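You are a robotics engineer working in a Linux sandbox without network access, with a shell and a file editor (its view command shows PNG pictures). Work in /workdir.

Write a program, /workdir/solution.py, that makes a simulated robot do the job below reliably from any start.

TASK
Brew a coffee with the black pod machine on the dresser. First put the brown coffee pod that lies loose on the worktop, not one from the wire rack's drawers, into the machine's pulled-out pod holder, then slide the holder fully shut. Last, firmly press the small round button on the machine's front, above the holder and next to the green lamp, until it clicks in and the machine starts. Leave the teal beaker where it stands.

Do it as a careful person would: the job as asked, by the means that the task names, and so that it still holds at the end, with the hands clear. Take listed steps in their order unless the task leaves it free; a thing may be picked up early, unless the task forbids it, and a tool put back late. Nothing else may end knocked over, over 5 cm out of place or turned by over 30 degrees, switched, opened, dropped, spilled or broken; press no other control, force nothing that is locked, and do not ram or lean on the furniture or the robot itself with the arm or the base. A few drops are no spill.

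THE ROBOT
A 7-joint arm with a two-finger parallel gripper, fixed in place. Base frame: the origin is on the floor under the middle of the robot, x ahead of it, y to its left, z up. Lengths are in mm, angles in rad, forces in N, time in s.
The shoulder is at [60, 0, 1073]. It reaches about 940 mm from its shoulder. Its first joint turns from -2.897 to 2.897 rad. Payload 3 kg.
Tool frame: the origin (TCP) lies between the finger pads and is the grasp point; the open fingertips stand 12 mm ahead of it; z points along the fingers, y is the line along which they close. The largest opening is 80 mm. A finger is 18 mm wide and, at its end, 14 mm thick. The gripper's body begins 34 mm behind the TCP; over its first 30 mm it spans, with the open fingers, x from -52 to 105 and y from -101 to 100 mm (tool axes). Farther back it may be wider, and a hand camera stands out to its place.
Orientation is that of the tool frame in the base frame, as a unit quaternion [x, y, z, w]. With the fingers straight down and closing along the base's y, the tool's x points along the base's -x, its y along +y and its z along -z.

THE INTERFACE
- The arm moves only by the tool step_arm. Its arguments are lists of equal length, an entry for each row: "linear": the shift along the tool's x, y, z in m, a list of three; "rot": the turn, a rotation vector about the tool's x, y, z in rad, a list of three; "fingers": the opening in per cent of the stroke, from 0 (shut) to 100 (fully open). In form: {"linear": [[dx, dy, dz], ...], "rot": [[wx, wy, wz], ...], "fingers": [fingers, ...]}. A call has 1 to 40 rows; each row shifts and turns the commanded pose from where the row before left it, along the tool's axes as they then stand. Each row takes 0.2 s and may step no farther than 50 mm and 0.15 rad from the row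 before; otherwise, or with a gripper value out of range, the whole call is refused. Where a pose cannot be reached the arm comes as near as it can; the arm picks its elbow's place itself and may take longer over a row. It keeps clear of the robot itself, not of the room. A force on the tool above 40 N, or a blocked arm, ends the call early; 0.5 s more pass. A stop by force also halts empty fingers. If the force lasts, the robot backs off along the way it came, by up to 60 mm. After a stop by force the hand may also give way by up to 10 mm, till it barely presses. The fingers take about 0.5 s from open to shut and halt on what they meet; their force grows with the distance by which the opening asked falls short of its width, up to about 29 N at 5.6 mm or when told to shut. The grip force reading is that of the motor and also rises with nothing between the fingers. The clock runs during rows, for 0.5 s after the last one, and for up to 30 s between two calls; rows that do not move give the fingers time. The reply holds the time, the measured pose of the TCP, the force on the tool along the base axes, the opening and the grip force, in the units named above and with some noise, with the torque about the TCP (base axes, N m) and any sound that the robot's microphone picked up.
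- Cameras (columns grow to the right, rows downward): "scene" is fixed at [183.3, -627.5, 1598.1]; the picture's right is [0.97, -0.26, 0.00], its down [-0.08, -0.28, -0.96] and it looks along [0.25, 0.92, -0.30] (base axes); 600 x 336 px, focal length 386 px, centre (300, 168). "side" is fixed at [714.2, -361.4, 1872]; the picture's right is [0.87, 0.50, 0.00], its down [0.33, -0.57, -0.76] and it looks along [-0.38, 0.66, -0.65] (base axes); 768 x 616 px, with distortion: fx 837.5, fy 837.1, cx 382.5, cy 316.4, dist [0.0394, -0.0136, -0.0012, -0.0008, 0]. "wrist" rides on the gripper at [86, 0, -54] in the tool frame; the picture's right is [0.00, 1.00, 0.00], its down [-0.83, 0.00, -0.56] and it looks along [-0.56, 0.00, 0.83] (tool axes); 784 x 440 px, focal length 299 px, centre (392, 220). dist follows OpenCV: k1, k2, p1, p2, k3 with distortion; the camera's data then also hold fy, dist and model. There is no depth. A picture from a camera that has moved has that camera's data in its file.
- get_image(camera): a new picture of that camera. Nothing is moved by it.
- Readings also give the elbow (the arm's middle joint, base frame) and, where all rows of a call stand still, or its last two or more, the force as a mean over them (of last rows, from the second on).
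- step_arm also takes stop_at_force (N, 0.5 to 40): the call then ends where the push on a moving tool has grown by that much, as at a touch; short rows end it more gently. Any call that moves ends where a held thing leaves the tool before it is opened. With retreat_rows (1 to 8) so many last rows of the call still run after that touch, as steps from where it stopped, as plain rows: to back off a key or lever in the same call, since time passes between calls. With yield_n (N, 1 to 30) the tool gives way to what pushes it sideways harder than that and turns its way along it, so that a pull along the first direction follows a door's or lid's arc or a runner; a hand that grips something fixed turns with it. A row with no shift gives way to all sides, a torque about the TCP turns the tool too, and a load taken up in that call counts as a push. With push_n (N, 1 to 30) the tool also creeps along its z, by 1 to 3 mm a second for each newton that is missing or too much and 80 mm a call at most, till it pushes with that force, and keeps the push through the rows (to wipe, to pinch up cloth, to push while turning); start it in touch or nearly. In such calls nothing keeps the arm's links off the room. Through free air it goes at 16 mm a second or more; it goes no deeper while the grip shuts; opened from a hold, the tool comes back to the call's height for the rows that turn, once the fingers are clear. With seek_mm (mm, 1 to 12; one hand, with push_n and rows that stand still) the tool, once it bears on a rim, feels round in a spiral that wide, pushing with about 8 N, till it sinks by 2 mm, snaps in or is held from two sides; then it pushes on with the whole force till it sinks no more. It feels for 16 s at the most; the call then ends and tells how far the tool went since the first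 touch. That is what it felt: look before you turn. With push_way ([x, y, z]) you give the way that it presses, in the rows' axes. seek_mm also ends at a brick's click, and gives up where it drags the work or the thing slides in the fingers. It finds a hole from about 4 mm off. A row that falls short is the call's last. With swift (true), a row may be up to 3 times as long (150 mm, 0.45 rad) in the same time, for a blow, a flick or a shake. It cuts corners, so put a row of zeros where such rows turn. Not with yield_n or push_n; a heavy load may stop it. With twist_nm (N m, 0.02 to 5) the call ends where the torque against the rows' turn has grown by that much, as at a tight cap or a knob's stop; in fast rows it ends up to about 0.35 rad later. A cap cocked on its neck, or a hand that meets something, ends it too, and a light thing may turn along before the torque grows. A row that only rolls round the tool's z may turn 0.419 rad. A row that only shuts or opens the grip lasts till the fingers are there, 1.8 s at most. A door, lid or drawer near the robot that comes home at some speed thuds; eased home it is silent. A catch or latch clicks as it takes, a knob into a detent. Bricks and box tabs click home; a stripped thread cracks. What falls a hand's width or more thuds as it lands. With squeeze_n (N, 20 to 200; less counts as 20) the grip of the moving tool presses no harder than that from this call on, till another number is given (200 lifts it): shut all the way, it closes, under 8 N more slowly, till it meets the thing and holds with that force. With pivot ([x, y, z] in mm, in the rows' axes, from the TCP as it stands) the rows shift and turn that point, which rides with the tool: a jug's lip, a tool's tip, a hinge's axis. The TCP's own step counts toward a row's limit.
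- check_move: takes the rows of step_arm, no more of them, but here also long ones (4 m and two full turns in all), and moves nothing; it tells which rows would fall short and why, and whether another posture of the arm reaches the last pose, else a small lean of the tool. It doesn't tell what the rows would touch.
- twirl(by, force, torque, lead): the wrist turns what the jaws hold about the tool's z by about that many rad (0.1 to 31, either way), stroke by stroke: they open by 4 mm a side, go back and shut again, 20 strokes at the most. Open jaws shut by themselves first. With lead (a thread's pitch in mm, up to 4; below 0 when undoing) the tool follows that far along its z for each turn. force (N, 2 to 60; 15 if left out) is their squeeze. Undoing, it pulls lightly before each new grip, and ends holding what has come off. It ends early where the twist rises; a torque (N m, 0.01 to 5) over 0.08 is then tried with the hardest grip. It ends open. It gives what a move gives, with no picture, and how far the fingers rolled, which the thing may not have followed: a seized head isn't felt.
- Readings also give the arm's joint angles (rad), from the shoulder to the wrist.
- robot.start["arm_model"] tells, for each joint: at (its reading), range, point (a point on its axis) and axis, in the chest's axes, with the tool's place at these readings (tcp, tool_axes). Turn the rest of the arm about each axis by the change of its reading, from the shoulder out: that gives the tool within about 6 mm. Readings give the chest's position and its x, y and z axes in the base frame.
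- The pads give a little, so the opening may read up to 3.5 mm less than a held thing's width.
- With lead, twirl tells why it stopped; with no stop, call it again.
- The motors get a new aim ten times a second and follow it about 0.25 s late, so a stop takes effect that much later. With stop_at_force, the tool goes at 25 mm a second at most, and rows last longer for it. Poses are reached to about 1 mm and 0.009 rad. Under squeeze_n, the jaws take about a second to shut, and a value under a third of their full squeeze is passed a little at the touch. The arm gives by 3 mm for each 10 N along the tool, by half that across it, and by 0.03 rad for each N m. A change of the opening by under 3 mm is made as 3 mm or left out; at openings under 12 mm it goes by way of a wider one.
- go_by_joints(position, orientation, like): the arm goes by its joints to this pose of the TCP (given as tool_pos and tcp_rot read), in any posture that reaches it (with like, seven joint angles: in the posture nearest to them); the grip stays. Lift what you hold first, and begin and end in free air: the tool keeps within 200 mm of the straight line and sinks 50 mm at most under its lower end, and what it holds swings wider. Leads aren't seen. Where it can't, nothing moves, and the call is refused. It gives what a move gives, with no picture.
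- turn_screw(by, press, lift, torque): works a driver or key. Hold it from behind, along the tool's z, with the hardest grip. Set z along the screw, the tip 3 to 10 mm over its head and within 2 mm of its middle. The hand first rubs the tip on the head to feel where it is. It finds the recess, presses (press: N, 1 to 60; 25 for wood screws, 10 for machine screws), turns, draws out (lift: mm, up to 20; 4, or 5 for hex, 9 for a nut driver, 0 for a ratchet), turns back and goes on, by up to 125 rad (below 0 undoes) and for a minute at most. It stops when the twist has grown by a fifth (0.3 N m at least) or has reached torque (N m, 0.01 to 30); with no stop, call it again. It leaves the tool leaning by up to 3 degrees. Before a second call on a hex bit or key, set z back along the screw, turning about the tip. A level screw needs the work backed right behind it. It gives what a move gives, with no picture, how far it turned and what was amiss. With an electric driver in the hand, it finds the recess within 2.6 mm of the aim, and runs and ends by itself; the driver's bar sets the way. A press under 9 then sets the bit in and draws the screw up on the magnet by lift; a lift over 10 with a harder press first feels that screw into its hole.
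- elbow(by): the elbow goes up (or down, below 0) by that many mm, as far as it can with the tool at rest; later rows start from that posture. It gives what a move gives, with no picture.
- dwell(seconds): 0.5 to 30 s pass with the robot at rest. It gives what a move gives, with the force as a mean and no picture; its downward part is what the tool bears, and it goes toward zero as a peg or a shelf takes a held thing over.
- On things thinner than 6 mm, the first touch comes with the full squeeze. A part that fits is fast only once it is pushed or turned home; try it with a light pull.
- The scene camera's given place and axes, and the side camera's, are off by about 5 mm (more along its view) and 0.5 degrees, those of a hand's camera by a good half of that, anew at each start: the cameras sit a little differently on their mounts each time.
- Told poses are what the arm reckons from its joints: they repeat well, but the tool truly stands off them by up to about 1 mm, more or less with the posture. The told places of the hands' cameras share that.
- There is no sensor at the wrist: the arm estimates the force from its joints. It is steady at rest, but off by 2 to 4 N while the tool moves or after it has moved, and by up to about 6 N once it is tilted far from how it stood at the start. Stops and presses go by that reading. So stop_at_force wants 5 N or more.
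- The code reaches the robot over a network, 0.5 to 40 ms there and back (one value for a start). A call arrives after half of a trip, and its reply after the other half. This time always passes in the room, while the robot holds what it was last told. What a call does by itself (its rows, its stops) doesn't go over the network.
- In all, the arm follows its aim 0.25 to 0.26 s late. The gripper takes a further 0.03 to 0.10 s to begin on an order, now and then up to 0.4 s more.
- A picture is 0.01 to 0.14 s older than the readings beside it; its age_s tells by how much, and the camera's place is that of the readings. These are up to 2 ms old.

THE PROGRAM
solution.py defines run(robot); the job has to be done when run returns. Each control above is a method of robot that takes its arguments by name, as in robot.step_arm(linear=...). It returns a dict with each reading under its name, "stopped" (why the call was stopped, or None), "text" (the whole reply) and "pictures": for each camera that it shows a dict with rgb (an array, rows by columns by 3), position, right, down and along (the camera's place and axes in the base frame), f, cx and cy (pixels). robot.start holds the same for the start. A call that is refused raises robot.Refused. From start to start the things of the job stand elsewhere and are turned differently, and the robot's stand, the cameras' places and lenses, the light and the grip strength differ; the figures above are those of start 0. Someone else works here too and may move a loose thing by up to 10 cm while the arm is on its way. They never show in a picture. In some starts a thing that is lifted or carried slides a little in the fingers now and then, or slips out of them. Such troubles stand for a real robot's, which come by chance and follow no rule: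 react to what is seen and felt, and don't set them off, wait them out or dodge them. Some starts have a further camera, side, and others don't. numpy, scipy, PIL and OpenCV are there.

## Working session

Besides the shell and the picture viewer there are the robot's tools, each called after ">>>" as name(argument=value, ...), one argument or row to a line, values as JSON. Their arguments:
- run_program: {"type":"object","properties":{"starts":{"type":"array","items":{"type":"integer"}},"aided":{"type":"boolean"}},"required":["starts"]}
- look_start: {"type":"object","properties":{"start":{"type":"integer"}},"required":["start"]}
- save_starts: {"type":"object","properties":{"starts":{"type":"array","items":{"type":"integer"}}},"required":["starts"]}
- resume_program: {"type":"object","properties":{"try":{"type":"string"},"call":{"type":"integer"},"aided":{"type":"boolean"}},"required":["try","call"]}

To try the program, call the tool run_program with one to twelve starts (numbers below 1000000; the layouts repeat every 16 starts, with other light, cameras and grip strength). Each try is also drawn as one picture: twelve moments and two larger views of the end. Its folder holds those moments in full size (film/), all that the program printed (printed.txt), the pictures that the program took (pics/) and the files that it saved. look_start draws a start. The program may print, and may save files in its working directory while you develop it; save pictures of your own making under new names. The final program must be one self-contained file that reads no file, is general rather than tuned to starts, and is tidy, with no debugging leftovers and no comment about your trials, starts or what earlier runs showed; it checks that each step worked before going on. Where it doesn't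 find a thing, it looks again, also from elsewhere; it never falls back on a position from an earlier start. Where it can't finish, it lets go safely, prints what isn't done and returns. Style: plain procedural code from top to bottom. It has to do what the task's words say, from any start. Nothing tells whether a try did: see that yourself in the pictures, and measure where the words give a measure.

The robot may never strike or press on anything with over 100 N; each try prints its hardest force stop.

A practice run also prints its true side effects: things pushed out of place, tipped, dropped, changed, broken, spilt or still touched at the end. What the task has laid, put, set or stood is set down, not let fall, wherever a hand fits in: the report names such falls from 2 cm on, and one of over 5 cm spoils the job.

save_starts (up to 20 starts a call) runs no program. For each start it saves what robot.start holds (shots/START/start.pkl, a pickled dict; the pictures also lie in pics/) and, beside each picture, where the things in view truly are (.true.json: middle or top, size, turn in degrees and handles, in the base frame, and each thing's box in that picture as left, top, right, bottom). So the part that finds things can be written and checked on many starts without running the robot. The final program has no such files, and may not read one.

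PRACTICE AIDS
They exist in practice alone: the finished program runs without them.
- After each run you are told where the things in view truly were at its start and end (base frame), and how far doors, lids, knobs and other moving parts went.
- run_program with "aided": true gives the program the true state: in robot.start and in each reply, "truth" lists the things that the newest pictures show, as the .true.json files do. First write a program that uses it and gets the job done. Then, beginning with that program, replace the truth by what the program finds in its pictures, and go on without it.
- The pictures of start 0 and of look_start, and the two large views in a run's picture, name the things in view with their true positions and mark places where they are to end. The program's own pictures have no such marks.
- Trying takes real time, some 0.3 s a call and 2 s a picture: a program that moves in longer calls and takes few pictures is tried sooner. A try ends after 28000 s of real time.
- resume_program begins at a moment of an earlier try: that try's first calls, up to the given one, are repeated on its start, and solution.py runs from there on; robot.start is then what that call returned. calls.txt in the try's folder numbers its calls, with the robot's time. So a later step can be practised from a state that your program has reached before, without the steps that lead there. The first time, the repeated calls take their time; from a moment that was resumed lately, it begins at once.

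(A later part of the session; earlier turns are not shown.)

>>> run_program(
  starts=[100,101,102,103,104,105,106,107,108,109,110,111],
)

```text
start 100: the program ran to its end; ended at 84 s after 75 calls; force stops 0; side effects: none; picture: runs/011_start100/film.png
truly, at the start (base frame, mm): coffee pod middle [419.0, 368.0, 925.0], turned 162.0 degrees; coffee machine holder top [711.0, 174.0, 1256.0], turned -135.0 degrees; pod holder middle [703.0, 165.0, 1268.0], slid to 85.0 (shut 0.0, open 85.0); coffee button middle [762.0, 182.0, 1344.0], slid to -0.0 (shut 0.0, open 3.0)
truly, at the end (base frame, mm): coffee pod middle [766.0, 236.0, 1271.0], turned 166.0 degrees; coffee machine holder top [771.0, 234.0, 1256.0], turned -135.0 degrees; pod holder middle [763.0, 225.0, 1268.0], slid to 0.0 (shut 0.0, open 85.0); coffee button middle [762.0, 182.0, 1344.0], slid to -0.0 (shut 0.0, open 3.0); espresso beaker middle [771.0, 233.0, 1154.0], turned -135.0 degrees; pod coffee machine middle [849.0, 311.0, 1235.0], turned -45.0 degrees; mug middle [860.0, 379.0, 1536.0], turned -39.0 degrees; mug middle [956.0, 279.0, 1536.0], turned -48.0 degrees; coffee pod middle [750.0, 212.0, 1022.0], turned -135.0 degrees; coffee pod middle [799.0, 163.0, 1022.0], turned -135.0 degrees
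truly, parts that move: pod holder slides from 0 (shut) to 85 (open) mm: 85 at the start, -0 to 85 on the way, 0 at the end; coffee button slides from 0 (shut) to 3 (open) mm: -0 at the start, -0 to 3 on the way, -0 at the end; upper pod drawer slides from 0 (shut) to 200 (open) mm: 0 at the start, 0 to 0 on the way, 0 at the end; tea light drawer slides from 0 (shut) to 205 (open) mm: 0 at the start, 0 to 0 on the way, 0 at the end; battery drawer slides from 0 (shut) to 394 (open) mm: 0 at the start, 0 to 0 on the way, 0 at the end; clothes peg drawer slides from 0 (shut) to 205 (open) mm: 0 at the start, 0 to 0 on the way, 0 at the end; lower pod drawer slides from 0 (shut) to 200 (open) mm: 0 at the start, 0 to 0 on the way, 0 at the end; right china cupboard door turns from 0 (shut) to 100 (open) degrees: 0 at the start, 0 to 0 on the way, 0 at the end
DBG mount [ 1.6  0.6 -2.6] 0.8
DBG mount [ 1.9  0.2 -2.6] 0.8
DBG machine [ 762.04  180.72 1343.6     0.77    0.  ] [0.79 0.34]
DBG machine [ 39.66 -29.3   88.03   0.01  -0.16] [0.81 0.76]
DBG fits [0.97 0.75 0.76 0.93 0.93]
DBG found [ -70.6  342.2 -331. ] [0. 0. 1.] 0.97
DBG grip [ 0. 25. 25.  0.] 0.0
DBG elbow [0.393, -0.227, 0.419] [0.393, -0.227, 0.419] 0.8
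DBG fits [1.05 0.75 0.82 0.98 0.98]
DBG elbow [0.36, -0.094, 0.456] [0.36, -0.094, 0.456] 0.8
DBG fits [0.95 0.69 0.65 0.77 0.78]
DBG fits [0.99 0.71 0.75 0.86 0.86]
DBG pod [ -72.4  343.5 -331. ] [0. 0. 1.] 0.99
DBG width 44.5
DBG elbow [0.302, 0.248, 0.367] [0.302, 0.248, 0.367] 0.8
DBG elbow [0.265, 0.056, 0.408] [0.265, 0.056, 0.408] 0.8
DBG held [ -1.4   0.  -17.7] 2.9 0.77
DBG lowered [-2.8  0.2 48.5] 44.4
DBG seated [-4.16  6.    0.  ] 0.81
DBG pushed [-0.3 -1.9 19.5] heard: click None [-9.3 -0.   0.7]
DBG machine [ 39.08 -29.84  88.16   0.    84.44] [0.81 0.94]
DBG pressed [ 26.3 -31.5  90.3] heard: click None [-9.6  2.8  1.8]
DBG lamp 239 88.0
The coffee is brewing.

start 101: the program ran to its end; ended at 82 s after 71 calls; force stops 0; side effects: none; picture: runs/011_start101/film.png
truly, at the start (base frame, mm): coffee pod middle [831.0, 216.0, 925.0], turned -130.0 degrees; coffee machine holder top [528.0, -146.0, 1256.0], turned 135.0 degrees; pod holder middle [519.0, -137.0, 1268.0], slid to 85.0 (shut 0.0, open 85.0); coffee button middle [536.0, -196.0, 1344.0], slid to -0.0 (shut 0.0, open 3.0)
truly, at the end (base frame, mm): coffee pod middle [585.0, -211.0, 1271.0], turned -163.0 degrees; coffee machine holder top [588.0, -206.0, 1256.0], turned 135.0 degrees; pod holder middle [579.0, -197.0, 1268.0], slid to 0.0 (shut 0.0, open 85.0); coffee button middle [536.0, -196.0, 1344.0], slid to -0.0 (shut 0.0, open 3.0); espresso beaker middle [587.0, -205.0, 1154.0], turned 135.0 degrees; pod coffee machine middle [665.0, -283.0, 1235.0], turned -135.0 degrees; mug middle [732.0, -294.0, 1536.0], turned -129.0 degrees; mug middle [633.0, -390.0, 1536.0], turned -138.0 degrees; coffee pod middle [566.0, -184.0, 1022.0], turned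 135.0 degrees; coffee pod middle [516.0, -233.0, 1022.0], turned 135.0 degrees
truly, parts that move: pod holder slides from 0 (shut) to 85 (open) mm: 85 at the start, -0 to 85 on the way, 0 at the end; coffee button slides from 0 (shut) to 3 (open) mm: -0 at the start, -0 to 3 on the way, -0 at the end; upper pod drawer slides from 0 (shut) to 200 (open) mm: 0 at the start, 0 to 0 on the way, 0 at the end; battery drawer slides from 0 (shut) to 394 (open) mm: 0 at the start, 0 to 0 on the way, 0 at the end; clothes peg drawer slides from 0 (shut) to 205 (open) mm: 0 at the start, 0 to 0 on the way, 0 at the end; tea light drawer slides from 0 (shut) to 205 (open) mm: 0 at the start, 0 to 0 on the way, 0 at the end; lower pod drawer slides from 0 (shut) to 200 (open) mm: 0 at the start, 0 to 0 on the way, 0 at the end; right china cupboard door turns from 0 (shut) to 100 (open) degrees: 0 at the start, 0 to 0 on the way, 0 at the end
DBG mount [ 2.2  2.  -2.1] 0.79
DBG mount [ 2.4  1.9 -2.2] 0.82
DBG machine [ 536.23 -195.85 1342.45   -0.78    0.  ] [0.8  0.65]
DBG machine [ 36.47 -30.44  89.03  -0.01   0.58] [0.79 0.75]
DBG fits [0.88 0.66 0.76 0.87 0.83]
DBG found [ -40.7  467.4 -331. ] [0. 0. 1.] 0.88
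DBG grip [30. 25. 25.  0.] 0.0
DBG fits [1.01 0.73 0.79 0.95 0.92]
DBG fits [0.89 0.65 0.65 0.71 0.71]
DBG fits [0.94 0.67 0.7  0.81 0.79]
DBG pod [ -40.6  469.2 -331. ] [0. 0. 1.] 0.94
DBG width 44.3
DBG held [ -1.8   0.  -18.5] 3.6 0.74
DBG lowered [-1.8  0.  47.9] 44.3
DBG seated [ 0.58 -6.    0.  ] 0.83
DBG pushed [ 1.7  0.5 19.9] heard: click None [-2.4 -0.7  0.4]
DBG machine [ 40.44 -30.26  87.7    0.    85.63] [0.79 0.94]
DBG pressed [ 27.  -29.4  89.4] heard: click None [-6.4 -0.3 -0.3]
DBG lamp 249 92.0
The coffee is brewing.

start 102: the program ran to its end; ended at 195 s after 120 calls; force stops 1, the hardest at 110 N; side effects: coffee machine was pushed out of place; picture: runs/011_start102/film.png
truly, at the start (base frame, mm): coffee pod middle [640.0, 179.0, 925.0], turned 30.0 degrees; coffee machine holder top [457.0, -75.0, 1256.0], turned 135.0 degrees; pod holder middle [448.0, -66.0, 1268.0], slid to 85.0 (shut 0.0, open 85.0); coffee button middle [465.0, -126.0, 1344.0], slid to -0.0 (shut 0.0, open 3.0)
truly, at the end (base frame, mm): coffee pod middle [640.0, 179.0, 925.0], turned 30.0 degrees; coffee machine holder top [528.0, -80.0, 1257.0], turned 132.0 degrees; pod holder middle [520.0, -71.0, 1269.0], slid to 84.7 (shut 0.0, open 85.0); coffee button middle [534.0, -132.0, 1345.0], slid to -0.0 (shut 0.0, open 3.0); pod coffee machine middle [657.0, -225.0, 1232.0], turned -138.0 degrees; espresso beaker middle [581.0, -144.0, 1153.0], turned 133.0 degrees; mug middle [562.0, -319.0, 1536.0], turned -138.0 degrees; mug middle [662.0, -223.0, 1536.0], turned -129.0 degrees; coffee pod middle [446.0, -163.0, 1022.0], turned 135.0 degrees; coffee pod middle [495.0, -113.0, 1022.0], turned 135.0 degrees; wire pod rack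 middle [594.0, -212.0, 1000.0], turned -135.0 degrees; upper pod drawer middle [589.0, -207.0, 1011.0], slid to 0.0 (shut 0.0, open 200.0); coffee water tank middle [735.0, -313.0, 1183.0], turned -139.0 degrees; coffee pod middle [446.0, -163.0, 939.0], turned 135.0 degrees; coffee pod middle [495.0, -113.0, 939.0], turned 135.0 degrees; coffee pod middle [544.0, -64.0, 939.0], turned 135.0 degrees
truly, parts that move: pod holder slides from 0 (shut) to 85 (open) mm: 85 at the start, 84.7 to 85 on the way, 84.7 at the end; coffee button slides from 0 (shut) to 3 (open) mm: -0 at the start, -0 to -0 on the way, -0 at the end; upper pod drawer slides from 0 (shut) to 200 (open) mm: 0 at the start, 0 to 0 on the way, 0 at the end; lower pod drawer slides from 0 (shut) to 200 (open) mm: 0 at the start, 0 to 0 on the way, 0 at the end
BG grip [ 30.  25. -48. 107.] 10.5
DBG elbow [1.08, 0.164, 0.644] [1.08, 0.164, 0.644] 0.8
DBG elbow [0.995, -1.189, -0.438] [0.29, -0.981, -0.19] 1.6
DBG fits [0.98 1.02 0.82 0.78 0.83]
DBG found [-100.4  832.8 -331. ] [0. 0. 1.] 0.98
DBG grip [30. 25. 25.  0.] 0.0
DBG elbow [1.15, 0.073, 0.56] [1.15, 0.073, 0.56] 0.8
DBG elbow [1.058, -1.213, -0.445] [0.162, -0.965, -0.129] 1.9
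DBG fits [0.66 1.11 1.05 1.05 1.05]
DBG fits [0.29 0.4  0.27 0.24 0.27]
DBG found [ -93.8  851.2 -331. ] [ 0.  0. -1.] 1.11
DBG grip [ 30.  25. -48. 107.] 10.5
DBG elbow [0.906, 0.199, 0.824] [0.904, 0.197, 0.824] 0.8
DBG elbow [0.883, -1.131, -0.415] [0.248, -0.963, -0.171] 1.6
DBG fits [0.4  1.03 0.88 0.88 0.88]
DBG found [ -93.1  845.8 -331. ] [ 0.  0. -1.] 1.03
DBG grip [ 30.  25. -48. 107.] 10.5
DBG elbow [1.122, 0.15, 0.588] [1.122, 0.15, 0.586] 0.8
DBG elbow [1.019, -1.185, -0.442] [0.311, -0.974, -0.194] 1.7
DBG fits [0.97 1.06 0.95 0.94 0.95]
DBG found [ -92.7  851.8 -331. ] [ 0.  0. -1.] 1.06
DBG grip [ 30.  25. -48. 107.] 10.5
DBG elbow [0.972, 0.188, 0.75] [0.972, 0.188, 0.75] 0.8
DBG elbow [0.909, -1.152, -0.428] [-0.054, -0.942, -0.03] 1.9
DBG fits [1.04 1.09 0.99 0.99 0.99]
DBG fits [0.22 0.71 0.41 0.16 0.21]
DBG found [ -98.8  833.9 -331. ] [0. 0. 1.] 1.04
DBG grip [30. 25. 25.  0.] 0.0
DBG elbow [0.941, 0.098, 0.771] [0.939, 0.098, 0.771] 0.8
DBG elbow [0.944, -1.155, -0.428] [0.044, -0.944, -0.072] 1.9
DBG fits [0.4  1.02 0.87 0.87 0.88]
DBG found [ -93.5  847.6 -331. ] [ 0.  0. -1.] 1.02
DBG grip [ 30.  25. -48. 107.] 10.5
DBG elbow [0.927, 0.182, 0.792] [0.925, 0.182, 0.794] 0.8
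DBG elbow [0.915, -1.14, -0.422] [0.278, -0.965, -0.183] 1.5
DBG fits [0.28 1.01 0.8  0.8  0.8 ]
DBG fits [ 0.    0.52 -0.15 -0.08 -0.15]
DBG found [ -93.7  844.1 -331. ] [ 0.  0. -1.] 1.01
DBG grip [ 30.  25. -48. 107.] 10.5
DBG elbow [0.876, 0.175, 0.843] [0.876, 0.176, 0.843] 0.8
DBG elbow [0.866, -1.129, -0.412] [0.164, -0.956, -0.133] 1.6
DBG fits [0.45 1.05 0.91 0.91 0.91]
DBG found [ -93.9  843.7 -331. ] [ 0.  0. -1.] 1.05
DBG grip [ 30.  25. -48. 107.] 10.5
DBG elbow [0.953, 0.164, 0.763] [0.951, 0.164, 0.761] 0.8
DBG elbow [0.927, -1.154, -0.424] [-0.045, -0.944, -0.03] 2.0
DBG fits [1.02 1.06 0.95 0.95 0.95]
DBG found [ -99.   835.4 -331. ] [0. 0. 1.] 1.02
DBG grip [30. 25. 25.  0.] 0.0
DBG elbow [1.016, 0.096, 0.698] [1.014, 0.098, 0.696] 0.8
DBG elbow [0.977, -1.059, -0.668] [-0.122, -0.6, -0.272] 2.1
Not done: put the pod into the holder, shut the holder, start the machine

start 103: the program ran to its end; ended at 87 s after 85 calls; force stops 0; side effects: none; picture: runs/011_start103/film.png
truly, at the start (base frame, mm): coffee pod middle [658.0, 83.0, 925.0], turned 46.0 degrees; coffee machine holder top [626.0, -280.0, 1256.0], turned 180.0 degrees; pod holder middle [613.0, -280.0, 1268.0], slid to 85.0 (shut 0.0, open 85.0); coffee button middle [667.0, -310.0, 1344.0], slid to -0.0 (shut 0.0, open 3.0)
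truly, at the end (base frame, mm): coffee pod middle [717.0, -278.0, 1271.0], turned 34.0 degrees; coffee machine holder top [711.0, -280.0, 1256.0], turned 180.0 degrees; pod holder middle [698.0, -280.0, 1268.0], slid to 0.0 (shut 0.0, open 85.0); coffee button middle [667.0, -310.0, 1344.0], slid to -0.0 (shut 0.0, open 3.0); espresso beaker middle [710.0, -280.0, 1154.0], turned 180.0 degrees; pod coffee machine middle [820.0, -280.0, 1235.0], turned -90.0 degrees; mug middle [876.0, -240.0, 1536.0], turned -84.0 degrees; mug middle [873.0, -379.0, 1536.0], turned -93.0 degrees; coffee pod middle [680.0, -280.0, 1022.0], turned 180.0 degrees; coffee pod middle [680.0, -350.0, 1022.0], turned 180.0 degrees
truly, parts that move: pod holder slides from 0 (shut) to 85 (open) mm: 85 at the start, -0 to 85 on the way, 0 at the end; coffee button slides from 0 (shut) to 3 (open) mm: -0 at the start, -0 to 3 on the way, -0 at the end; upper pod drawer slides from 0 (shut) to 200 (open) mm: 0 at the start, 0 to 0 on the way, 0 at the end; tea light drawer slides from 0 (shut) to 205 (open) mm: 0 at the start, 0 to 0 on the way, 0 at the end; battery drawer slides from 0 (shut) to 394 (open) mm: 0 at the start, 0 to 0 on the way, 0 at the end; clothes peg drawer slides from 0 (shut) to 205 (open) mm: 0 at the start, 0 to 0 on the way, 0 at the end; lower pod drawer slides from 0 (shut) to 200 (open) mm: 0 at the start, 0 to 0 on the way, 0 at the end; right china cupboard door turns from 0 (shut) to 100 (open) degrees: 0 at the start, 0 to 0 on the way, 0 at the end
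DBG mount [-2.4  2.1 -1.4] 0.79
DBG mount [-2.   2.2 -1.6] 0.8
DBG machine [ 665.63 -311.47 1345.21   -0.02    0.  ] [0.78 0.37]
DBG elbow [-0.19, -0.129, -0.562] [-0.19, -0.129, -0.562] 0.9
DBG elbow [-0.157, -0.206, -0.384] [-0.157, -0.206, -0.384] 0.9
DBG machine [ 40.17 -29.48  87.44   0.01  -0.84] [0.81 0.76]
DBG fits [0.91 0.69 0.74 0.89 0.87]
DBG found [  33.4  361.4 -331. ] [0. 0. 1.] 0.91
DBG grip [ 0. 25. 25.  0.] 0.1
DBG fits [1.03 0.75 0.81 1.   0.95]
DBG fits [1.05 0.78 0.82 0.93 1.  ]
DBG moved 42 [   9.4  415.8 -331. ]
DBG grip [10. 25. 25.  0.] 0.1
DBG fits [1.06 0.78 0.85 1.04 1.  ]
DBG moved 100 [  -0.5  447.8 -331. ]
DBG grip [10. 25. 25.  0.] 0.0
DBG fits [1.03 0.75 0.81 1.02 0.96]
DBG fits [0.93 0.7  0.72 0.81 0.81]
DBG fits [0.96 0.7  0.73 0.88 0.85]
DBG pod [  -1.2  448.3 -331. ] [0. 0. 1.] 0.96
DBG width 44.4
DBG held [ -2.5   0.  -20.8] 0.0 0.84
DBG lowered [-1.7 -0.5 47.4] 44.2
DBG seated [3.16 3.   0.  ] 0.84
DBG pushed [ 0.1 -0.6 19. ] heard: click None [-7.7 -3.5  0.3]
DBG elbow [-0.393, -0.103, -0.391] [-0.393, -0.103, -0.391] 0.8
DBG machine [ 39.27 -30.26  88.07   0.    85.18] [0.81 0.94]
DBG pressed [ 26.4 -31.9  89.5] heard: click None [-7.9 -2.8 -0.7]
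DBG lamp 254 84.0
The coffee is brewing.

start 104: the program ran to its end; ended at 86 s after 75 calls; force stops 0; side effects: none; picture: runs/011_start104/film.png
truly, at the start (base frame, mm): coffee pod middle [142.0, 763.0, 925.0], turned 166.0 degrees; coffee machine holder top [499.0, 457.0, 1256.0], turned -135.0 degrees; pod holder middle [490.0, 448.0, 1268.0], slid to 85.0 (shut 0.0, open 85.0); coffee button middle [550.0, 465.0, 1344.0], slid to -0.0 (shut 0.0, open 3.0)
truly, at the end (base frame, mm): coffee pod middle [563.0, 522.0, 1271.0], turned 150.0 degrees; coffee machine holder top [559.0, 517.0, 1256.0], turned -135.0 degrees; pod holder middle [551.0, 508.0, 1268.0], slid to 0.0 (shut 0.0, open 85.0); coffee button middle [550.0, 465.0, 1344.0], slid to -0.0 (shut 0.0, open 3.0); espresso beaker middle [559.0, 516.0, 1154.0], turned -135.0 degrees; pod coffee machine middle [636.0, 594.0, 1235.0], turned -45.0 degrees; mug middle [743.0, 562.0, 1536.0], turned -48.0 degrees; coffee pod middle [537.0, 495.0, 1022.0], turned -135.0 degrees; coffee pod middle [587.0, 446.0, 1022.0], turned -135.0 degrees
truly, parts that move: pod holder slides from 0 (shut) to 85 (open) mm: 85 at the start, -0 to 85 on the way, 0 at the end; coffee button slides from 0 (shut) to 3 (open) mm: -0 at the start, -0 to 3 on the way, -0 at the end; upper pod drawer slides from 0 (shut) to 200 (open) mm: 0 at the start, 0 to 0 on the way, 0 at the end; battery drawer slides from 0 (shut) to 394 (open) mm: 0 at the start, 0 to 0 on the way, 0 at the end; clothes peg drawer slides from 0 (shut) to 205 (open) mm: 0 at the start, 0 to 0 on the way, 0 at the end; tea light drawer slides from 0 (shut) to 205 (open) mm: 0 at the start, 0 to 0 on the way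, 0 at the end; lower pod drawer slides from 0 (shut) to 200 (open) mm: 0 at the start, 0 to 0 on the way, 0 at the end; right china cupboard door turns from 0 (shut) to 100 (open) degrees: 0 at the start, 0 to 0 on the way, 0 at the end
DBG elbow [0.192, -0.656, 0.499] [0.543, -0.569, 0.304] 1.3
DBG mount [ 0.2 -3.8  3.8] 0.81
DBG mount [ 0.2 -3.5  3.9] 0.81
DBG machine [ 548.1   463.91 1344.67    0.79    0.  ] [0.8  0.63]
DBG elbow [0.525, -0.38, 0.356] [0.527, -0.382, 0.356] 0.9
DBG machine [ 39.53 -30.35  87.48   0.    -0.38] [0.8  0.75]
DBG elbow [0.726, -0.211, 0.367] [0.726, -0.211, 0.367] 0.9
DBG fits [0.94 0.68 0.76 0.89 0.85]
DBG found [ -31.8  470.1 -331. ] [0. 0. 1.] 0.94
DBG grip [20. 25. 25.  0.] 0.0
DBG elbow [1.152, 0.565, 0.41] [1.419, 0.527, 0.075] 1.3
DBG fits [1.04 0.74 0.81 0.96 0.95]
DBG fits [0.91 0.68 0.7  0.73 0.75]
DBG fits [0.96 0.69 0.73 0.8  0.82]
DBG pod [ -33.1  468.8 -331. ] [0. 0. 1.] 0.96
DBG width 44.2
DBG held [ -2.8   0.  -17.7] 3.6 0.76
DBG lowered [-1.9  0.  48.2] 44.2
DBG seated [2.62 1.   0.  ] 0.83
DBG pushed [ 1.1 -0.2 20.1] heard: click None [-6.7 -1.1 -1.5]
DBG machine [ 39.97 -29.9   87.98   0.    85.6 ] [0.8  0.93]
DBG pressed [ 26.5 -30.1  90. ] heard: click None [-15.9  -2.3  -0.1]
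DBG lamp 228 69.0
The coffee is brewing.

start 105: the program ran to its end; ended at 87 s after 85 calls; force stops 0; side effects: none; picture: runs/011_start105/film.png
truly, at the start (base frame, mm): coffee pod middle [781.0, -238.0, 925.0], turned 70.0 degrees; coffee machine holder top [528.0, -499.0, 1256.0], turned 135.0 degrees; pod holder middle [519.0, -490.0, 1268.0], slid to 85.0 (shut 0.0, open 85.0); coffee button middle [536.0, -550.0, 1344.0], slid to -0.0 (shut 0.0, open 3.0)
truly, at the end (base frame, mm): coffee pod middle [597.0, -560.0, 1271.0], turned 35.0 degrees; coffee machine holder top [588.0, -559.0, 1256.0], turned 135.0 degrees; pod holder middle [579.0, -551.0, 1268.0], slid to 0.0 (shut 0.0, open 85.0); coffee button middle [536.0, -550.0, 1344.0], slid to -0.0 (shut 0.0, open 3.0); espresso beaker middle [587.0, -559.0, 1154.0], turned 135.0 degrees; pod coffee machine middle [665.0, -636.0, 1235.0], turned -135.0 degrees; mug middle [732.0, -648.0, 1536.0], turned -129.0 degrees; mug middle [633.0, -743.0, 1536.0], turned -138.0 degrees; coffee pod middle [566.0, -537.0, 1022.0], turned 135.0 degrees; coffee pod middle [516.0, -587.0, 1022.0], turned 135.0 degrees
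truly, parts that move: pod holder slides from 0 (shut) to 85 (open) mm: 85 at the start, -0 to 85 on the way, 0 at the end; coffee button slides from 0 (shut) to 3 (open) mm: -0 at the start, -0 to 3 on the way, -0 at the end; upper pod drawer slides from 0 (shut) to 200 (open) mm: 0 at the start, 0 to 0 on the way, 0 at the end; tea light drawer slides from 0 (shut) to 205 (open) mm: 0 at the start, 0 to 0 on the way, 0 at the end; battery drawer slides from 0 (shut) to 394 (open) mm: 0 at the start, 0 to 0 on the way, 0 at the end; clothes peg drawer slides from 0 (shut) to 205 (open) mm: 0 at the start, 0 to 0 on the way, 0 at the end; lower pod drawer slides from 0 (shut) to 200 (open) mm: 0 at the start, 0 to 0 on the way, 0 at the end; right china cupboard door turns from 0 (shut) to 100 (open) degrees: 0 at the start, 0 to 0 on the way, 0 at the end
DBG mount [ 2.9  2.2 -2.4] 0.81
DBG elbow [-0.414, -0.424, -0.428] [-0.859, -0.374, -0.101] 1.3
DBG mount [ 2.8  2.6 -2.7] 0.83
DBG machine [ 534.83 -549.64 1343.33   -0.8     0.  ] [0.82 0.61]
DBG machine [ 38.64 -29.74  88.49   0.01   0.02] [0.82 0.64]
DBG fits [0.93 0.71 0.75 0.89 0.89]
DBG found [  -8.7  364.1 -331. ] [0. 0. 1.] 0.93
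DBG grip [10. 25. 25.  0.] 0.1
DBG fits [1.07 0.76 0.83 0.98 0.98]
DBG fits [1.01 0.75 0.78 0.77 0.74]
DBG moved 42 [  -8.6  421.7 -331. ]
DBG grip [20. 25. 25.  0.] 0.1
DBG fits [1.07 0.76 0.85 0.96 0.97]
DBG moved 100 [  -9.8  444.5 -331. ]
DBG grip [20. 25. 25.  0.] 0.1
DBG fits [1.08 0.76 0.83 0.97 0.97]
DBG fits [0.96 0.73 0.76 0.78 0.79]
DBG fits [1.01 0.74 0.79 0.85 0.87]
DBG pod [  -9.6  444.4 -331. ] [0. 0. 1.] 1.01
DBG width 44.6
DBG held [ -3.    0.  -17.4] 5.7 0.7
DBG lowered [-1.1 -0.7 48.8] 44.5
DBG seated [4.02 6.   0.  ] 0.84
DBG pushed [ 0.5  0.2 18.6] heard: click None [-11.1  -6.6   1.6]
DBG machine [ 39.66 -29.81  87.7    0.    86.22] [0.83 0.95]
DBG pressed [ 26.6 -30.9  90.5] heard: click None [-16.9  -6.8   2.7]
DBG lamp 252 79.0
The coffee is brewing.

start 106: the program ran to its end; ended at 77 s after 73 calls; force stops 0; side effects: none; picture: runs/011_start106/film.png
truly, at the start (base frame, mm): coffee pod middle [739.0, 284.0, 925.0], turned 151.0 degrees; coffee machine holder top [726.0, -30.0, 1256.0], turned 180.0 degrees; pod holder middle [714.0, -30.0, 1268.0], slid to 85.0 (shut 0.0, open 85.0); coffee button middle [767.0, -60.0, 1344.0], slid to -0.0 (shut 0.0, open 3.0)
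truly, at the end (base frame, mm): coffee pod middle [811.0, -29.0, 1271.0], turned 142.0 degrees; coffee machine holder top [811.0, -30.0, 1256.0], turned 180.0 degrees; pod holder middle [799.0, -30.0, 1268.0], slid to 0.0 (shut 0.0, open 85.0); coffee button middle [768.0, -60.0, 1344.0], slid to -0.0 (shut 0.0, open 3.0); espresso beaker middle [810.0, -30.0, 1154.0], turned 180.0 degrees; pod coffee machine middle [920.0, -30.0, 1235.0], turned -90.0 degrees; coffee pod middle [780.0, -30.0, 1022.0], turned 180.0 degrees; coffee pod middle [780.0, -100.0, 1022.0], turned 180.0 degrees
truly, parts that move: pod holder slides from 0 (shut) to 85 (open) mm: 85 at the start, -0 to 85 on the way, 0 at the end; coffee button slides from 0 (shut) to 3 (open) mm: -0 at the start, -0 to 3 on the way, -0 at the end; upper pod drawer slides from 0 (shut) to 200 (open) mm: 0 at the start, 0 to 0 on the way, 0 at the end; tea light drawer slides from 0 (shut) to 205 (open) mm: 0 at the start, 0 to 0 on the way, 0 at the end; battery drawer slides from 0 (shut) to 394 (open) mm: 0 at the start, 0 to 0 on the way, 0 at the end; clothes peg drawer slides from 0 (shut) to 205 (open) mm: 0 at the start, 0 to 0 on the way, 0 at the end; lower pod drawer slides from 0 (shut) to 200 (open) mm: 0 at the start, 0 to 0 on the way, 0 at the end; right china cupboard door turns from 0 (shut) to 100 (open) degrees: 0 at the start, 0 to 0 on the way, 0 at the end
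DBG mount [-0.3 -3.1  1.5] 0.77
DBG mount [ 0.  -3.7  1. ] 0.77
DBG machine [ 767.91  -59.97 1342.22   -0.01    0.  ] [0.74 0.59]
DBG machine [ 36.5  -29.58  89.08   0.01   0.86] [0.77 0.69]
DBG fits [0.84 0.69 0.69 0.79 0.83]
DBG found [  12.2  313.2 -331. ] [0. 0. 1.] 0.84
DBG grip [10. 25. 25.  0.] 0.0
DBG fits [1.07 0.74 0.81 1.05 1.05]
DBG fits [0.92 0.68 0.71 0.78 0.8 ]
DBG fits [0.99 0.7  0.75 0.85 0.91]
DBG pod [  13.6  313.1 -331. ] [0. 0. 1.] 0.99
DBG width 44.3
DBG held [ -1.8   0.  -18.5] 4.3 0.71
DBG lowered [-1.6  0.2 48.7] 44.3
DBG seated [-1.14  0.    0.  ] 0.83
DBG pushed [ 1.8 -0.1 19.3] heard: click None [-6.7  0.6  1.2]
DBG machine [ 40.25 -30.16  87.46   0.    85.65] [0.76 0.89]
DBG pressed [ 26.9 -30.4  88.8] heard: click None [-10.    0.7  -1.7]
DBG lamp 255 88.0
The coffee is brewing.

start 107: the program ran to its end; ended at 85 s after 76 calls; force stops 0; side effects: none; picture: runs/011_start107/film.png
truly, at the start (base frame, mm): coffee pod middle [158.0, 506.0, 925.0], turned -166.0 degrees; coffee machine holder top [570.0, 245.0, 1256.0], turned -135.0 degrees; pod holder middle [561.0, 236.0, 1268.0], slid to 85.0 (shut 0.0, open 85.0); coffee button middle [620.0, 253.0, 1344.0], slid to -0.0 (shut 0.0, open 3.0)
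truly, at the end (base frame, mm): coffee pod middle [629.0, 307.0, 1271.0], turned 175.0 degrees; coffee machine holder top [630.0, 305.0, 1256.0], turned -135.0 degrees; pod holder middle [621.0, 296.0, 1268.0], slid to 0.0 (shut 0.0, open 85.0); coffee button middle [621.0, 253.0, 1344.0], slid to -0.0 (shut 0.0, open 3.0); espresso beaker middle [629.0, 304.0, 1154.0], turned -135.0 degrees; pod coffee machine middle [707.0, 382.0, 1235.0], turned -45.0 degrees; mug middle [718.0, 450.0, 1536.0], turned -39.0 degrees; mug middle [814.0, 350.0, 1536.0], turned -48.0 degrees; coffee pod middle [608.0, 283.0, 1022.0], turned -135.0 degrees; coffee pod middle [658.0, 233.0, 1022.0], turned -135.0 degrees
truly, parts that move: pod holder slides from 0 (shut) to 85 (open) mm: 85 at the start, -0 to 85 on the way, 0 at the end; coffee button slides from 0 (shut) to 3 (open) mm: -0 at the start, -0 to 3 on the way, -0 at the end; upper pod drawer slides from 0 (shut) to 200 (open) mm: 0 at the start, 0 to 0 on the way, 0 at the end; battery drawer slides from 0 (shut) to 394 (open) mm: 0 at the start, 0 to 0 on the way, 0 at the end; clothes peg drawer slides from 0 (shut) to 205 (open) mm: 0 at the start, 0 to 0 on the way, 0 at the end; tea light drawer slides from 0 (shut) to 205 (open) mm: 0 at the start, 0 to 0 on the way, 0 at the end; lower pod drawer slides from 0 (shut) to 200 (open) mm: 0 at the start, 0 to 0 on the way, 0 at the end; right china cupboard door turns from 0 (shut) to 100 (open) degrees: 0 at the start, 0 to 0 on the way, 0 at the end
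DBG mount [1.  0.2 1.4] 0.73
DBG elbow [1.105, -0.827, -0.436] [0.48, -0.696, -0.136] 1.5
DBG mount [1.3 0.  0.9] 0.75
DBG machine [ 619.03  253.14 1343.89    0.78    0.  ] [0.73 0.49]
DBG elbow [0.571, -0.415, -0.353] [0.569, -0.417, -0.353] 0.9
DBG machine [ 37.91 -30.18  87.62   0.01   0.7 ] [0.75 0.74]
DBG fits [0.87 0.67 0.74 0.83 0.83]
DBG found [-103.5  479.4 -331. ] [0. 0. 1.] 0.87
DBG grip [20. 25. 25.  0.] 0.1
DBG elbow [0.674, -0.267, 0.738] [1.257, -0.201, 0.131] 1.6
DBG fits [1.06 0.75 0.79 1.03 1.03]
DBG fits [0.91 0.66 0.66 0.74 0.77]
DBG fits [0.97 0.69 0.7  0.82 0.87]
DBG pod [-105.9  475.8 -331. ] [0. 0. 1.] 0.97
DBG width 44.2
DBG elbow [0.873, -0.216, -0.407] [0.873, -0.216, -0.41] 0.8
DBG held [ -1.3   0.  -18.2] 3.6 0.73
DBG lowered [-1.9  0.1 48.1] 44.2
DBG seated [-1.3  2.   0. ] 0.82
DBG pushed [ 1.9 -0.5 19.7] heard: click None [-3.6  3.2  2.5]
DBG elbow [0.836, -0.464, -0.532] [0.684, -0.429, -0.436] 1.0
DBG machine [ 41.06 -30.02  87.81   0.    85.94] [0.75 0.9 ]
DBG pressed [ 26.2 -31.2  89.2] heard: click None [-12.2   4.1   1.4]
DBG lamp 245 82.0
The coffee is brewing.

start 108: the program ran to its end; ended at 82 s after 76 calls; force stops 0; side effects: none; picture: runs/011_start108/film.png
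truly, at the start (base frame, mm): coffee pod middle [109.0, 791.0, 925.0], turned -18.0 degrees; coffee machine holder top [499.0, 528.0, 1256.0], turned -135.0 degrees; pod holder middle [490.0, 519.0, 1268.0], slid to 85.0 (shut 0.0, open 85.0); coffee button middle [550.0, 536.0, 1344.0], slid to -0.0 (shut 0.0, open 3.0)
truly, at the end (base frame, mm): coffee pod middle [560.0, 591.0, 1271.0], turned -37.0 degrees; coffee machine holder top [559.0, 588.0, 1256.0], turned -135.0 degrees; pod holder middle [550.0, 579.0, 1268.0], slid to 0.0 (shut 0.0, open 85.0); coffee button middle [550.0, 536.0, 1344.0], slid to -0.0 (shut 0.0, open 3.0); espresso beaker middle [559.0, 587.0, 1154.0], turned -135.0 degrees; pod coffee machine middle [636.0, 665.0, 1235.0], turned -45.0 degrees; mug middle [647.0, 733.0, 1536.0], turned -39.0 degrees; mug middle [743.0, 633.0, 1536.0], turned -48.0 degrees; coffee pod middle [537.0, 566.0, 1022.0], turned -135.0 degrees; coffee pod middle [587.0, 516.0, 1022.0], turned -135.0 degrees
truly, parts that move: pod holder slides from 0 (shut) to 85 (open) mm: 85 at the start, -0 to 85 on the way, 0 at the end; coffee button slides from 0 (shut) to 3 (open) mm: -0 at the start, -0 to 3 on the way, -0 at the end; upper pod drawer slides from 0 (shut) to 200 (open) mm: 0 at the start, 0 to 0 on the way, 0 at the end; battery drawer slides from 0 (shut) to 394 (open) mm: 0 at the start, 0 to 0 on the way, 0 at the end; clothes peg drawer slides from 0 (shut) to 205 (open) mm: 0 at the start, 0 to 0 on the way, 0 at the end; tea light drawer slides from 0 (shut) to 205 (open) mm: 0 at the start, 0 to 0 on the way, 0 at the end; right china cupboard door turns from 0 (shut) to 100 (open) degrees: 0 at the start, 0 to 0 on the way, 0 at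 the end
DBG mount [ 3.1 -0.8 -0.6] 0.8
DBG elbow [1.581, -0.515, -0.616] [1.051, -0.401, -0.271] 1.5
DBG mount [ 2.8 -1.3 -0.9] 0.8
DBG machine [ 550.33  536.1  1343.67    0.79    0.  ] [0.79 0.49]
DBG machine [ 35.25 -29.82  88.58  -0.     1.12] [0.8  0.75]
DBG fits [0.86 0.67 0.74 0.85 0.82]
DBG found [ -87.4  462.7 -331. ] [0. 0. 1.] 0.86
DBG grip [20. 25. 25.  0.] 0.0
DBG fits [1.03 0.72 0.78 0.95 0.93]
DBG fits [0.88 0.65 0.61 0.7  0.71]
DBG fits [0.93 0.66 0.68 0.78 0.78]
DBG pod [ -89.6  461.4 -331. ] [0. 0. 1.] 0.93
DBG width 44.4
DBG held [ -1.5   0.  -18.4] 5.0 0.7
DBG lowered [-1.4  0.1 48.1] 44.4
DBG seated [0.12 2.   0.  ] 0.84
DBG pushed [ 2.6 -0.3 19. ] heard: click None [-4.2  2.5 -1.6]
DBG machine [ 40.93 -29.9   87.12   0.    86.19] [0.79 0.93]
DBG pressed [ 27.2 -29.3  89.4] heard: click None [-10.5   3.   -2.4]
DBG lamp 245 77.0
The coffee is brewing.

start 109: the program ran to its end; ended at 101 s after 91 calls; force stops 0; side effects: none; picture: runs/011_start109/film.png
truly, at the start (base frame, mm): coffee pod middle [765.0, 288.0, 925.0], turned -28.0 degrees; coffee machine holder top [528.0, -75.0, 1256.0], turned 135.0 degrees; pod holder middle [519.0, -66.0, 1268.0], slid to 85.0 (shut 0.0, open 85.0); coffee button middle [536.0, -126.0, 1344.0], slid to -0.0 (shut 0.0, open 3.0); mug middle [537.0, -418.0, 1536.0], turned -131.0 degrees; mug middle [633.0, -319.0, 1536.0], turned -138.0 degrees; mug middle [535.0, -420.0, 1766.0], turned -131.0 degrees; pod coffee machine middle [665.0, -212.0, 1235.0], turned -135.0 degrees
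truly, at the end (base frame, mm): coffee pod middle [592.0, -131.0, 1271.0], turned -33.0 degrees; coffee machine holder top [588.0, -135.0, 1256.0], turned 135.0 degrees; pod holder middle [579.0, -126.0, 1268.0], slid to 0.0 (shut 0.0, open 85.0); coffee button middle [536.0, -126.0, 1344.0], slid to -0.0 (shut 0.0, open 3.0); espresso beaker middle [587.0, -134.0, 1154.0], turned 135.0 degrees; pod coffee machine middle [665.0, -212.0, 1235.0], turned -135.0 degrees; mug middle [633.0, -319.0, 1536.0], turned -138.0 degrees; coffee pod middle [566.0, -113.0, 1022.0], turned 135.0 degrees; coffee pod middle [516.0, -163.0, 1022.0], turned 135.0 degrees
truly, parts that move: pod holder slides from 0 (shut) to 85 (open) mm: 85 at the start, -0 to 85 on the way, 0 at the end; coffee button slides from 0 (shut) to 3 (open) mm: -0 at the start, -0 to 3 on the way, -0 at the end; upper pod drawer slides from 0 (shut) to 200 (open) mm: 0 at the start, 0 to 0 on the way, 0 at the end; battery drawer slides from 0 (shut) to 394 (open) mm: 0 at the start, 0 to 0 on the way, 0 at the end; tea light drawer slides from 0 (shut) to 205 (open) mm: 0 at the start, 0 to 0 on the way, 0 at the end; clothes peg drawer slides from 0 (shut) to 205 (open) mm: 0 at the start, 0 to 0 on the way, 0 at the end; right china cupboard door turns from 0 (shut) to 100 (open) degrees: 0 at the start, 0 to 0 on the way, 0 at the end; lower pod drawer slides from 0 (shut) to 200 (open) mm: 0 at the start, 0 to 0 on the way, 0 at the end
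DBG mount [ 0.3 -2.9 -4.1] 0.77
DBG mount [ 0.3 -3.  -4.2] 0.77
DBG machine [ 537.19 -124.63 1342.55   -0.77    0.  ] [0.74 0.48]
DBG elbow [-0.342, -0.496, 0.482] [-0.12, -0.45, 0.346] 1.0
DBG machine [ 35.75 -30.44  89.73  -0.     0.95] [0.75 0.7 ]
DBG fits [0.84 0.64 0.7  0.78 0.84]
DBG found [ -84.6  423.5 -331. ] [0. 0. 1.] 0.84
DBG grip [30. 25. 25.  0.] 0.1
DBG fits [1.04 0.73 0.79 0.97 1.02]
DBG fits [0.89 0.64 0.64 0.76 0.77]
DBG fits [0.95 0.66 0.69 0.84 0.87]
DBG pod [ -84.6  424.3 -331. ] [0. 0. 1.] 0.95
DBG width 44.4
DBG travel failed [  50.  265. -271.] False stopped in row 12: the held thing left the tool; the commanded pose is now the measured one [  50.  264. -272.]
DBG carry ended 50 88.0 [  50.  264. -272.] 0.0 stopped in row 12: the held thing left the tool; the commanded pose is now the measured one
DBG fits [0.87 0.66 0.69 0.88 0.88]
DBG found [  54.4  254.6 -331. ] [0. 0. 1.] 0.87
DBG grip [-20.  25.  25.   0.] 0.9
DBG fits [1.1  0.75 1.04 1.03 0.81]
DBG fits [0.95 0.65 0.84 0.84 0.72]
DBG fits [1.01 0.7  0.93 0.93 0.75]
DBG pod [  53.1  256.2 -331. ] [0. 0. 1.] 1.01
DBG width 44.4
DBG held [ -0.9   0.  -18.5] 2.9 0.73
DBG lowered [-2.3  0.4 48. ] 44.4
DBG seated [-3.05  5.    0.  ] 0.84
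DBG pushed [ 2.3  0.9 19.7] heard: click None [ 1.1 -0.6  0.4]
DBG machine [ 40.17 -30.19  87.44   0.    86.8 ] [0.75 0.89]
DBG pressed [ 27.3 -29.6  90.1] heard: click None [-5.2 -0.5 -1.6]
DBG lamp 255 119.0
The coffee is brewing.

start 110: the program ran to its end; ended at 82 s after 78 calls; force stops 0; side effects: none; picture: runs/011_start110/film.png
truly, at the start (base frame, mm): coffee pod middle [673.0, -486.0, 925.0], turned 102.0 degrees; coffee machine holder top [370.0, -476.0, 1256.0], turned 90.0 degrees; pod holder middle [370.0, -463.0, 1268.0], slid to 85.0 (shut 0.0, open 85.0); coffee button middle [340.0, -517.0, 1344.0], slid to -0.0 (shut 0.0, open 3.0); mug middle [135.0, -725.0, 1536.0], turned -176.0 degrees
truly, at the end (base frame, mm): coffee pod middle [370.0, -557.0, 1271.0], turned 73.0 degrees; coffee machine holder top [370.0, -561.0, 1256.0], turned 90.0 degrees; pod holder middle [370.0, -548.0, 1268.0], slid to 0.0 (shut 0.0, open 85.0); coffee button middle [340.0, -517.0, 1344.0], slid to -0.0 (shut 0.0, open 3.0); espresso beaker middle [370.0, -560.0, 1154.0], turned 90.0 degrees; pod coffee machine middle [370.0, -670.0, 1235.0], turned -180.0 degrees; mug middle [410.0, -726.0, 1536.0], turned -174.0 degrees; mug middle [272.0, -723.0, 1536.0], turned 177.0 degrees; coffee pod middle [370.0, -530.0, 1022.0], turned 90.0 degrees; coffee pod middle [300.0, -530.0, 1022.0], turned 90.0 degrees
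truly, parts that move: pod holder slides from 0 (shut) to 85 (open) mm: 85 at the start, -0 to 85 on the way, 0 at the end; coffee button slides from 0 (shut) to 3 (open) mm: -0 at the start, -0 to 3 on the way, -0 at the end; upper pod drawer slides from 0 (shut) to 200 (open) mm: 0 at the start, 0 to 0 on the way, 0 at the end; tea light drawer slides from 0 (shut) to 205 (open) mm: 0 at the start, 0 to 0 on the way, 0 at the end; battery drawer slides from 0 (shut) to 394 (open) mm: 0 at the start, 0 to 0 on the way, 0 at the end; lower pod drawer slides from 0 (shut) to 200 (open) mm: 0 at the start, 0 to 0 on the way, 0 at the end; right china cupboard door turns from 0 (shut) to 100 (open) degrees: 0 at the start, 0 to 0 on the way, 0 at the end
DBG elbow [-1.866, -0.983, 0.511] [-1.213, -0.784, 0.234] 1.5
DBG mount [ 0.  -2.8  0.8] 0.79
DBG mount [ 0.2 -2.8  0.8] 0.8
DBG machine [ 341.4  -516.43 1343.36   -1.55    0.  ] [0.74 0.54]
DBG elbow [-1.386, -0.278, 0.656] [-0.712, -0.209, 0.127] 1.7
DBG machine [ 38.75 -30.44  88.05  -0.01  -0.05] [0.76 0.7 ]
DBG fits [0.82 0.66 0.7  0.78 0.85]
DBG found [  13.9  301.7 -331. ] [0. 0. 1.] 0.82
DBG grip [30. 25. 25.  0.] 0.1
DBG fits [1.07 0.76 0.81 0.98 1.05]
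DBG fits [0.9  0.66 0.67 0.75 0.76]
DBG fits [0.98 0.7  0.73 0.85 0.89]
DBG pod [  13.9  302.3 -331. ] [0. 0. 1.] 0.98
DBG width 44.4
DBG elbow [-0.468, -0.168, -0.389] [-0.468, -0.168, -0.389] 0.8
DBG held [ -0.8   0.  -18.7] 3.6 0.73
DBG lowered [-2.6  0.3 48.8] 44.4
DBG seated [-2.05  0.    0.  ] 0.87
DBG pushed [ 1.1  0.4 19.3] heard: click None [-5.1 -1.3  1.4]
DBG machine [ 39.94 -29.74  87.81   0.    85.84] [0.74 0.92]
DBG pressed [ 26.3 -27.5  89.1] heard: click None [-12.   -1.3   3.1]
DBG lamp 244 105.0
The coffee is brewing.

start 111: the program ran to its end; ended at 77 s after 73 calls; force stops 0; side effects: none; picture: runs/011_start111/film.png
truly, at the start (base frame, mm): coffee pod middle [721.0, 254.0, 925.0], turned -39.0 degrees; coffee machine holder top [726.0, -30.0, 1256.0], turned 180.0 degrees; pod holder middle [714.0, -30.0, 1268.0], slid to 85.0 (shut 0.0, open 85.0); coffee button middle [767.0, -60.0, 1344.0], slid to -0.0 (shut 0.0, open 3.0)
truly, at the end (base frame, mm): coffee pod middle [807.0, -30.0, 1271.0], turned -49.0 degrees; coffee machine holder top [811.0, -30.0, 1256.0], turned -180.0 degrees; pod holder middle [799.0, -30.0, 1268.0], slid to 0.0 (shut 0.0, open 85.0); coffee button middle [768.0, -60.0, 1344.0], slid to -0.0 (shut 0.0, open 3.0); espresso beaker middle [810.0, -30.0, 1154.0], turned -180.0 degrees; pod coffee machine middle [920.0, -30.0, 1235.0], turned -90.0 degrees; mug middle [973.0, -128.0, 1536.0], turned -93.0 degrees; coffee pod middle [780.0, -30.0, 1022.0], turned -180.0 degrees; coffee pod middle [780.0, -100.0, 1022.0], turned -180.0 degrees
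truly, parts that move: pod holder slides from 0 (shut) to 85 (open) mm: 85 at the start, -0 to 85 on the way, 0 at the end; coffee button slides from 0 (shut) to 3 (open) mm: -0 at the start, -0 to 3 on the way, -0 at the end; upper pod drawer slides from 0 (shut) to 200 (open) mm: 0 at the start, 0 to 0 on the way, 0 at the end; tea light drawer slides from 0 (shut) to 205 (open) mm: 0 at the start, 0 to 0 on the way, 0 at the end; battery drawer slides from 0 (shut) to 394 (open) mm: 0 at the start, 0 to 0 on the way, 0 at the end; right china cupboard door turns from 0 (shut) to 100 (open) degrees: 0 at the start, 0 to 0 on the way, 0 at the end
DBG mount [-0.7 -0.2  1.2] 0.81
DBG mount [-0.2 -0.7  0.9] 0.81
DBG machine [ 768.29  -59.43 1343.92   -0.01    0.  ] [0.79 0.59]
DBG machine [ 38.77 -30.19  87.77   0.01  -1.66] [0.82 0.75]
DBG fits [0.91 0.71 0.72 0.89 0.89]
DBG found [  -7.8  285.4 -331. ] [0. 0. 1.] 0.91
DBG grip [10. 25. 25.  0.] 0.0
DBG fits [1.06 0.75 0.81 1.   1.  ]
DBG fits [0.94 0.7  0.73 0.8  0.82]
DBG fits [0.98 0.71 0.74 0.84 0.88]
DBG pod [  -8.   283.3 -331. ] [0. 0. 1.] 0.98
DBG width 44.4
DBG held [ -0.7   0.  -18.9] 5.7 0.67
DBG lowered [-4.8 -0.2 48.5] 44.4
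DBG seated [-3.66  0.    0.  ] 0.81
DBG pushed [-0.8  0.1 20.2] heard: click None [-15.    1.2   0.2]
DBG machine [ 38.98 -29.74  88.05   0.    84.54] [0.82 0.93]
DBG pressed [ 25.9 -30.3  89.5] heard: click None [-12.3   2.   -0.7]
DBG lamp 255 93.0
The coffee is brewing.
```

```bash
cd /workdir && head -24 runs/011_start102/printed.txt; head -40 runs/011_start102/calls.txt | cut -c1-260; ls runs/011_start102/film
```

```text
DBG mount [-2.6  1.2  1.8] 0.75
DBG mount [-2.6  0.8  1.7] 0.78
DBG machine [ 515.1  -120.84 1274.58   -0.64    0.  ] [0.39 0.15]
DBG mount [-0.3  0.2  0.3] 0.78
DBG elbow [0.529, -1.487, -0.536] [-0.195, -1.091, -0.469] 1.7
DBG mount [-0.2  0.  -0.2] 0.77
DBG machine [ 569.28  -51.09 1283.18    0.65    0.  ] [0.42 0.33]
DBG travel failed [-130  -60  140] False stopped in row 6: the force on the tool passed its limit at 110 N (the readings are from after the stop); the commanded pose is now the measured one [-131.  -47.  141.]
DBG elbow [0.115, -0.684, -0.37] [-0.059, -0.648, -0.258] 1.0
DBG machine [ 56.52 -48.03 105.41  -0.04 -20.78] [0.27 0.41]
DBG fits [0.64 1.1  1.03 0.86 0.97]
DBG fits [0.25 0.38 0.27 0.21 0.27]
DBG fits [0.24 0.46 0.34 0.54 0.34]
DBG found [ -94.6  851.6 -331. ] [ 0.  0. -1.] 1.1
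DBG grip [ 30.  25. -48. 107.] 10.5
DBG elbow [1.08, 0.164, 0.644] [1.08, 0.164, 0.644] 0.8
DBG elbow [0.995, -1.189, -0.438] [0.29, -0.981, -0.19] 1.6
DBG fits [0.98 1.02 0.82 0.78 0.83]
DBG found [-100.4  832.8 -331. ] [0. 0. 1.] 0.98
DBG grip [30. 25. 25.  0.] 0.0
DBG elbow [1.15, 0.073, 0.56] [1.15, 0.073, 0.56] 0.8
DBG elbow [1.058, -1.213, -0.445] [0.162, -0.965, -0.129] 1.9
DBG fits [0.66 1.11 1.05 1.05 1.05]
DBG fits [0.29 0.4  0.27 0.24 0.27]
1 2.2 s step_arm
2 2.2 s get_image
3 3.8 s step_arm
4 3.8 s get_image
5 5.3 s step_arm
6 5.3 s get_image
7 6.7 s step_arm
8 8.4 s elbow
9 8.4 s get_image
10 9.1 s check_move
11 11.0 s step_arm
12 11.0 s get_image
13 11.0 s check_move
14 12.7 s step_arm
15 12.8 s check_move
16 14.1 s step_arm
17 15.1 s elbow
18 15.1 s get_image
19 16.9 s step_arm
20 17.0 s check_move
21 18.9 s step_arm
22 18.9 s get_image
23 21.2 s check_move
24 21.3 s check_move
25 27.8 s step_arm
26 28.6 s elbow
27 28.6 s get_image
28 29.9 s step_arm
29 29.9 s check_move
30 35.1 s step_arm
31 36.7 s elbow
32 36.7 s get_image
33 38.5 s check_move
34 38.6 s check_move
35 44.6 s step_arm
36 45.4 s elbow
37 45.4 s get_image
38 46.7 s step_arm
39 46.7 s check_move
40 51.6 s step_arm
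00_0s.png
01_11s.png
02_28s.png
03_45s.png
04_62s.png
05_79s.png
06_104s.png
07_122s.png
08_140s.png
09_159s.png
10_177s.png
11_195s.png
```

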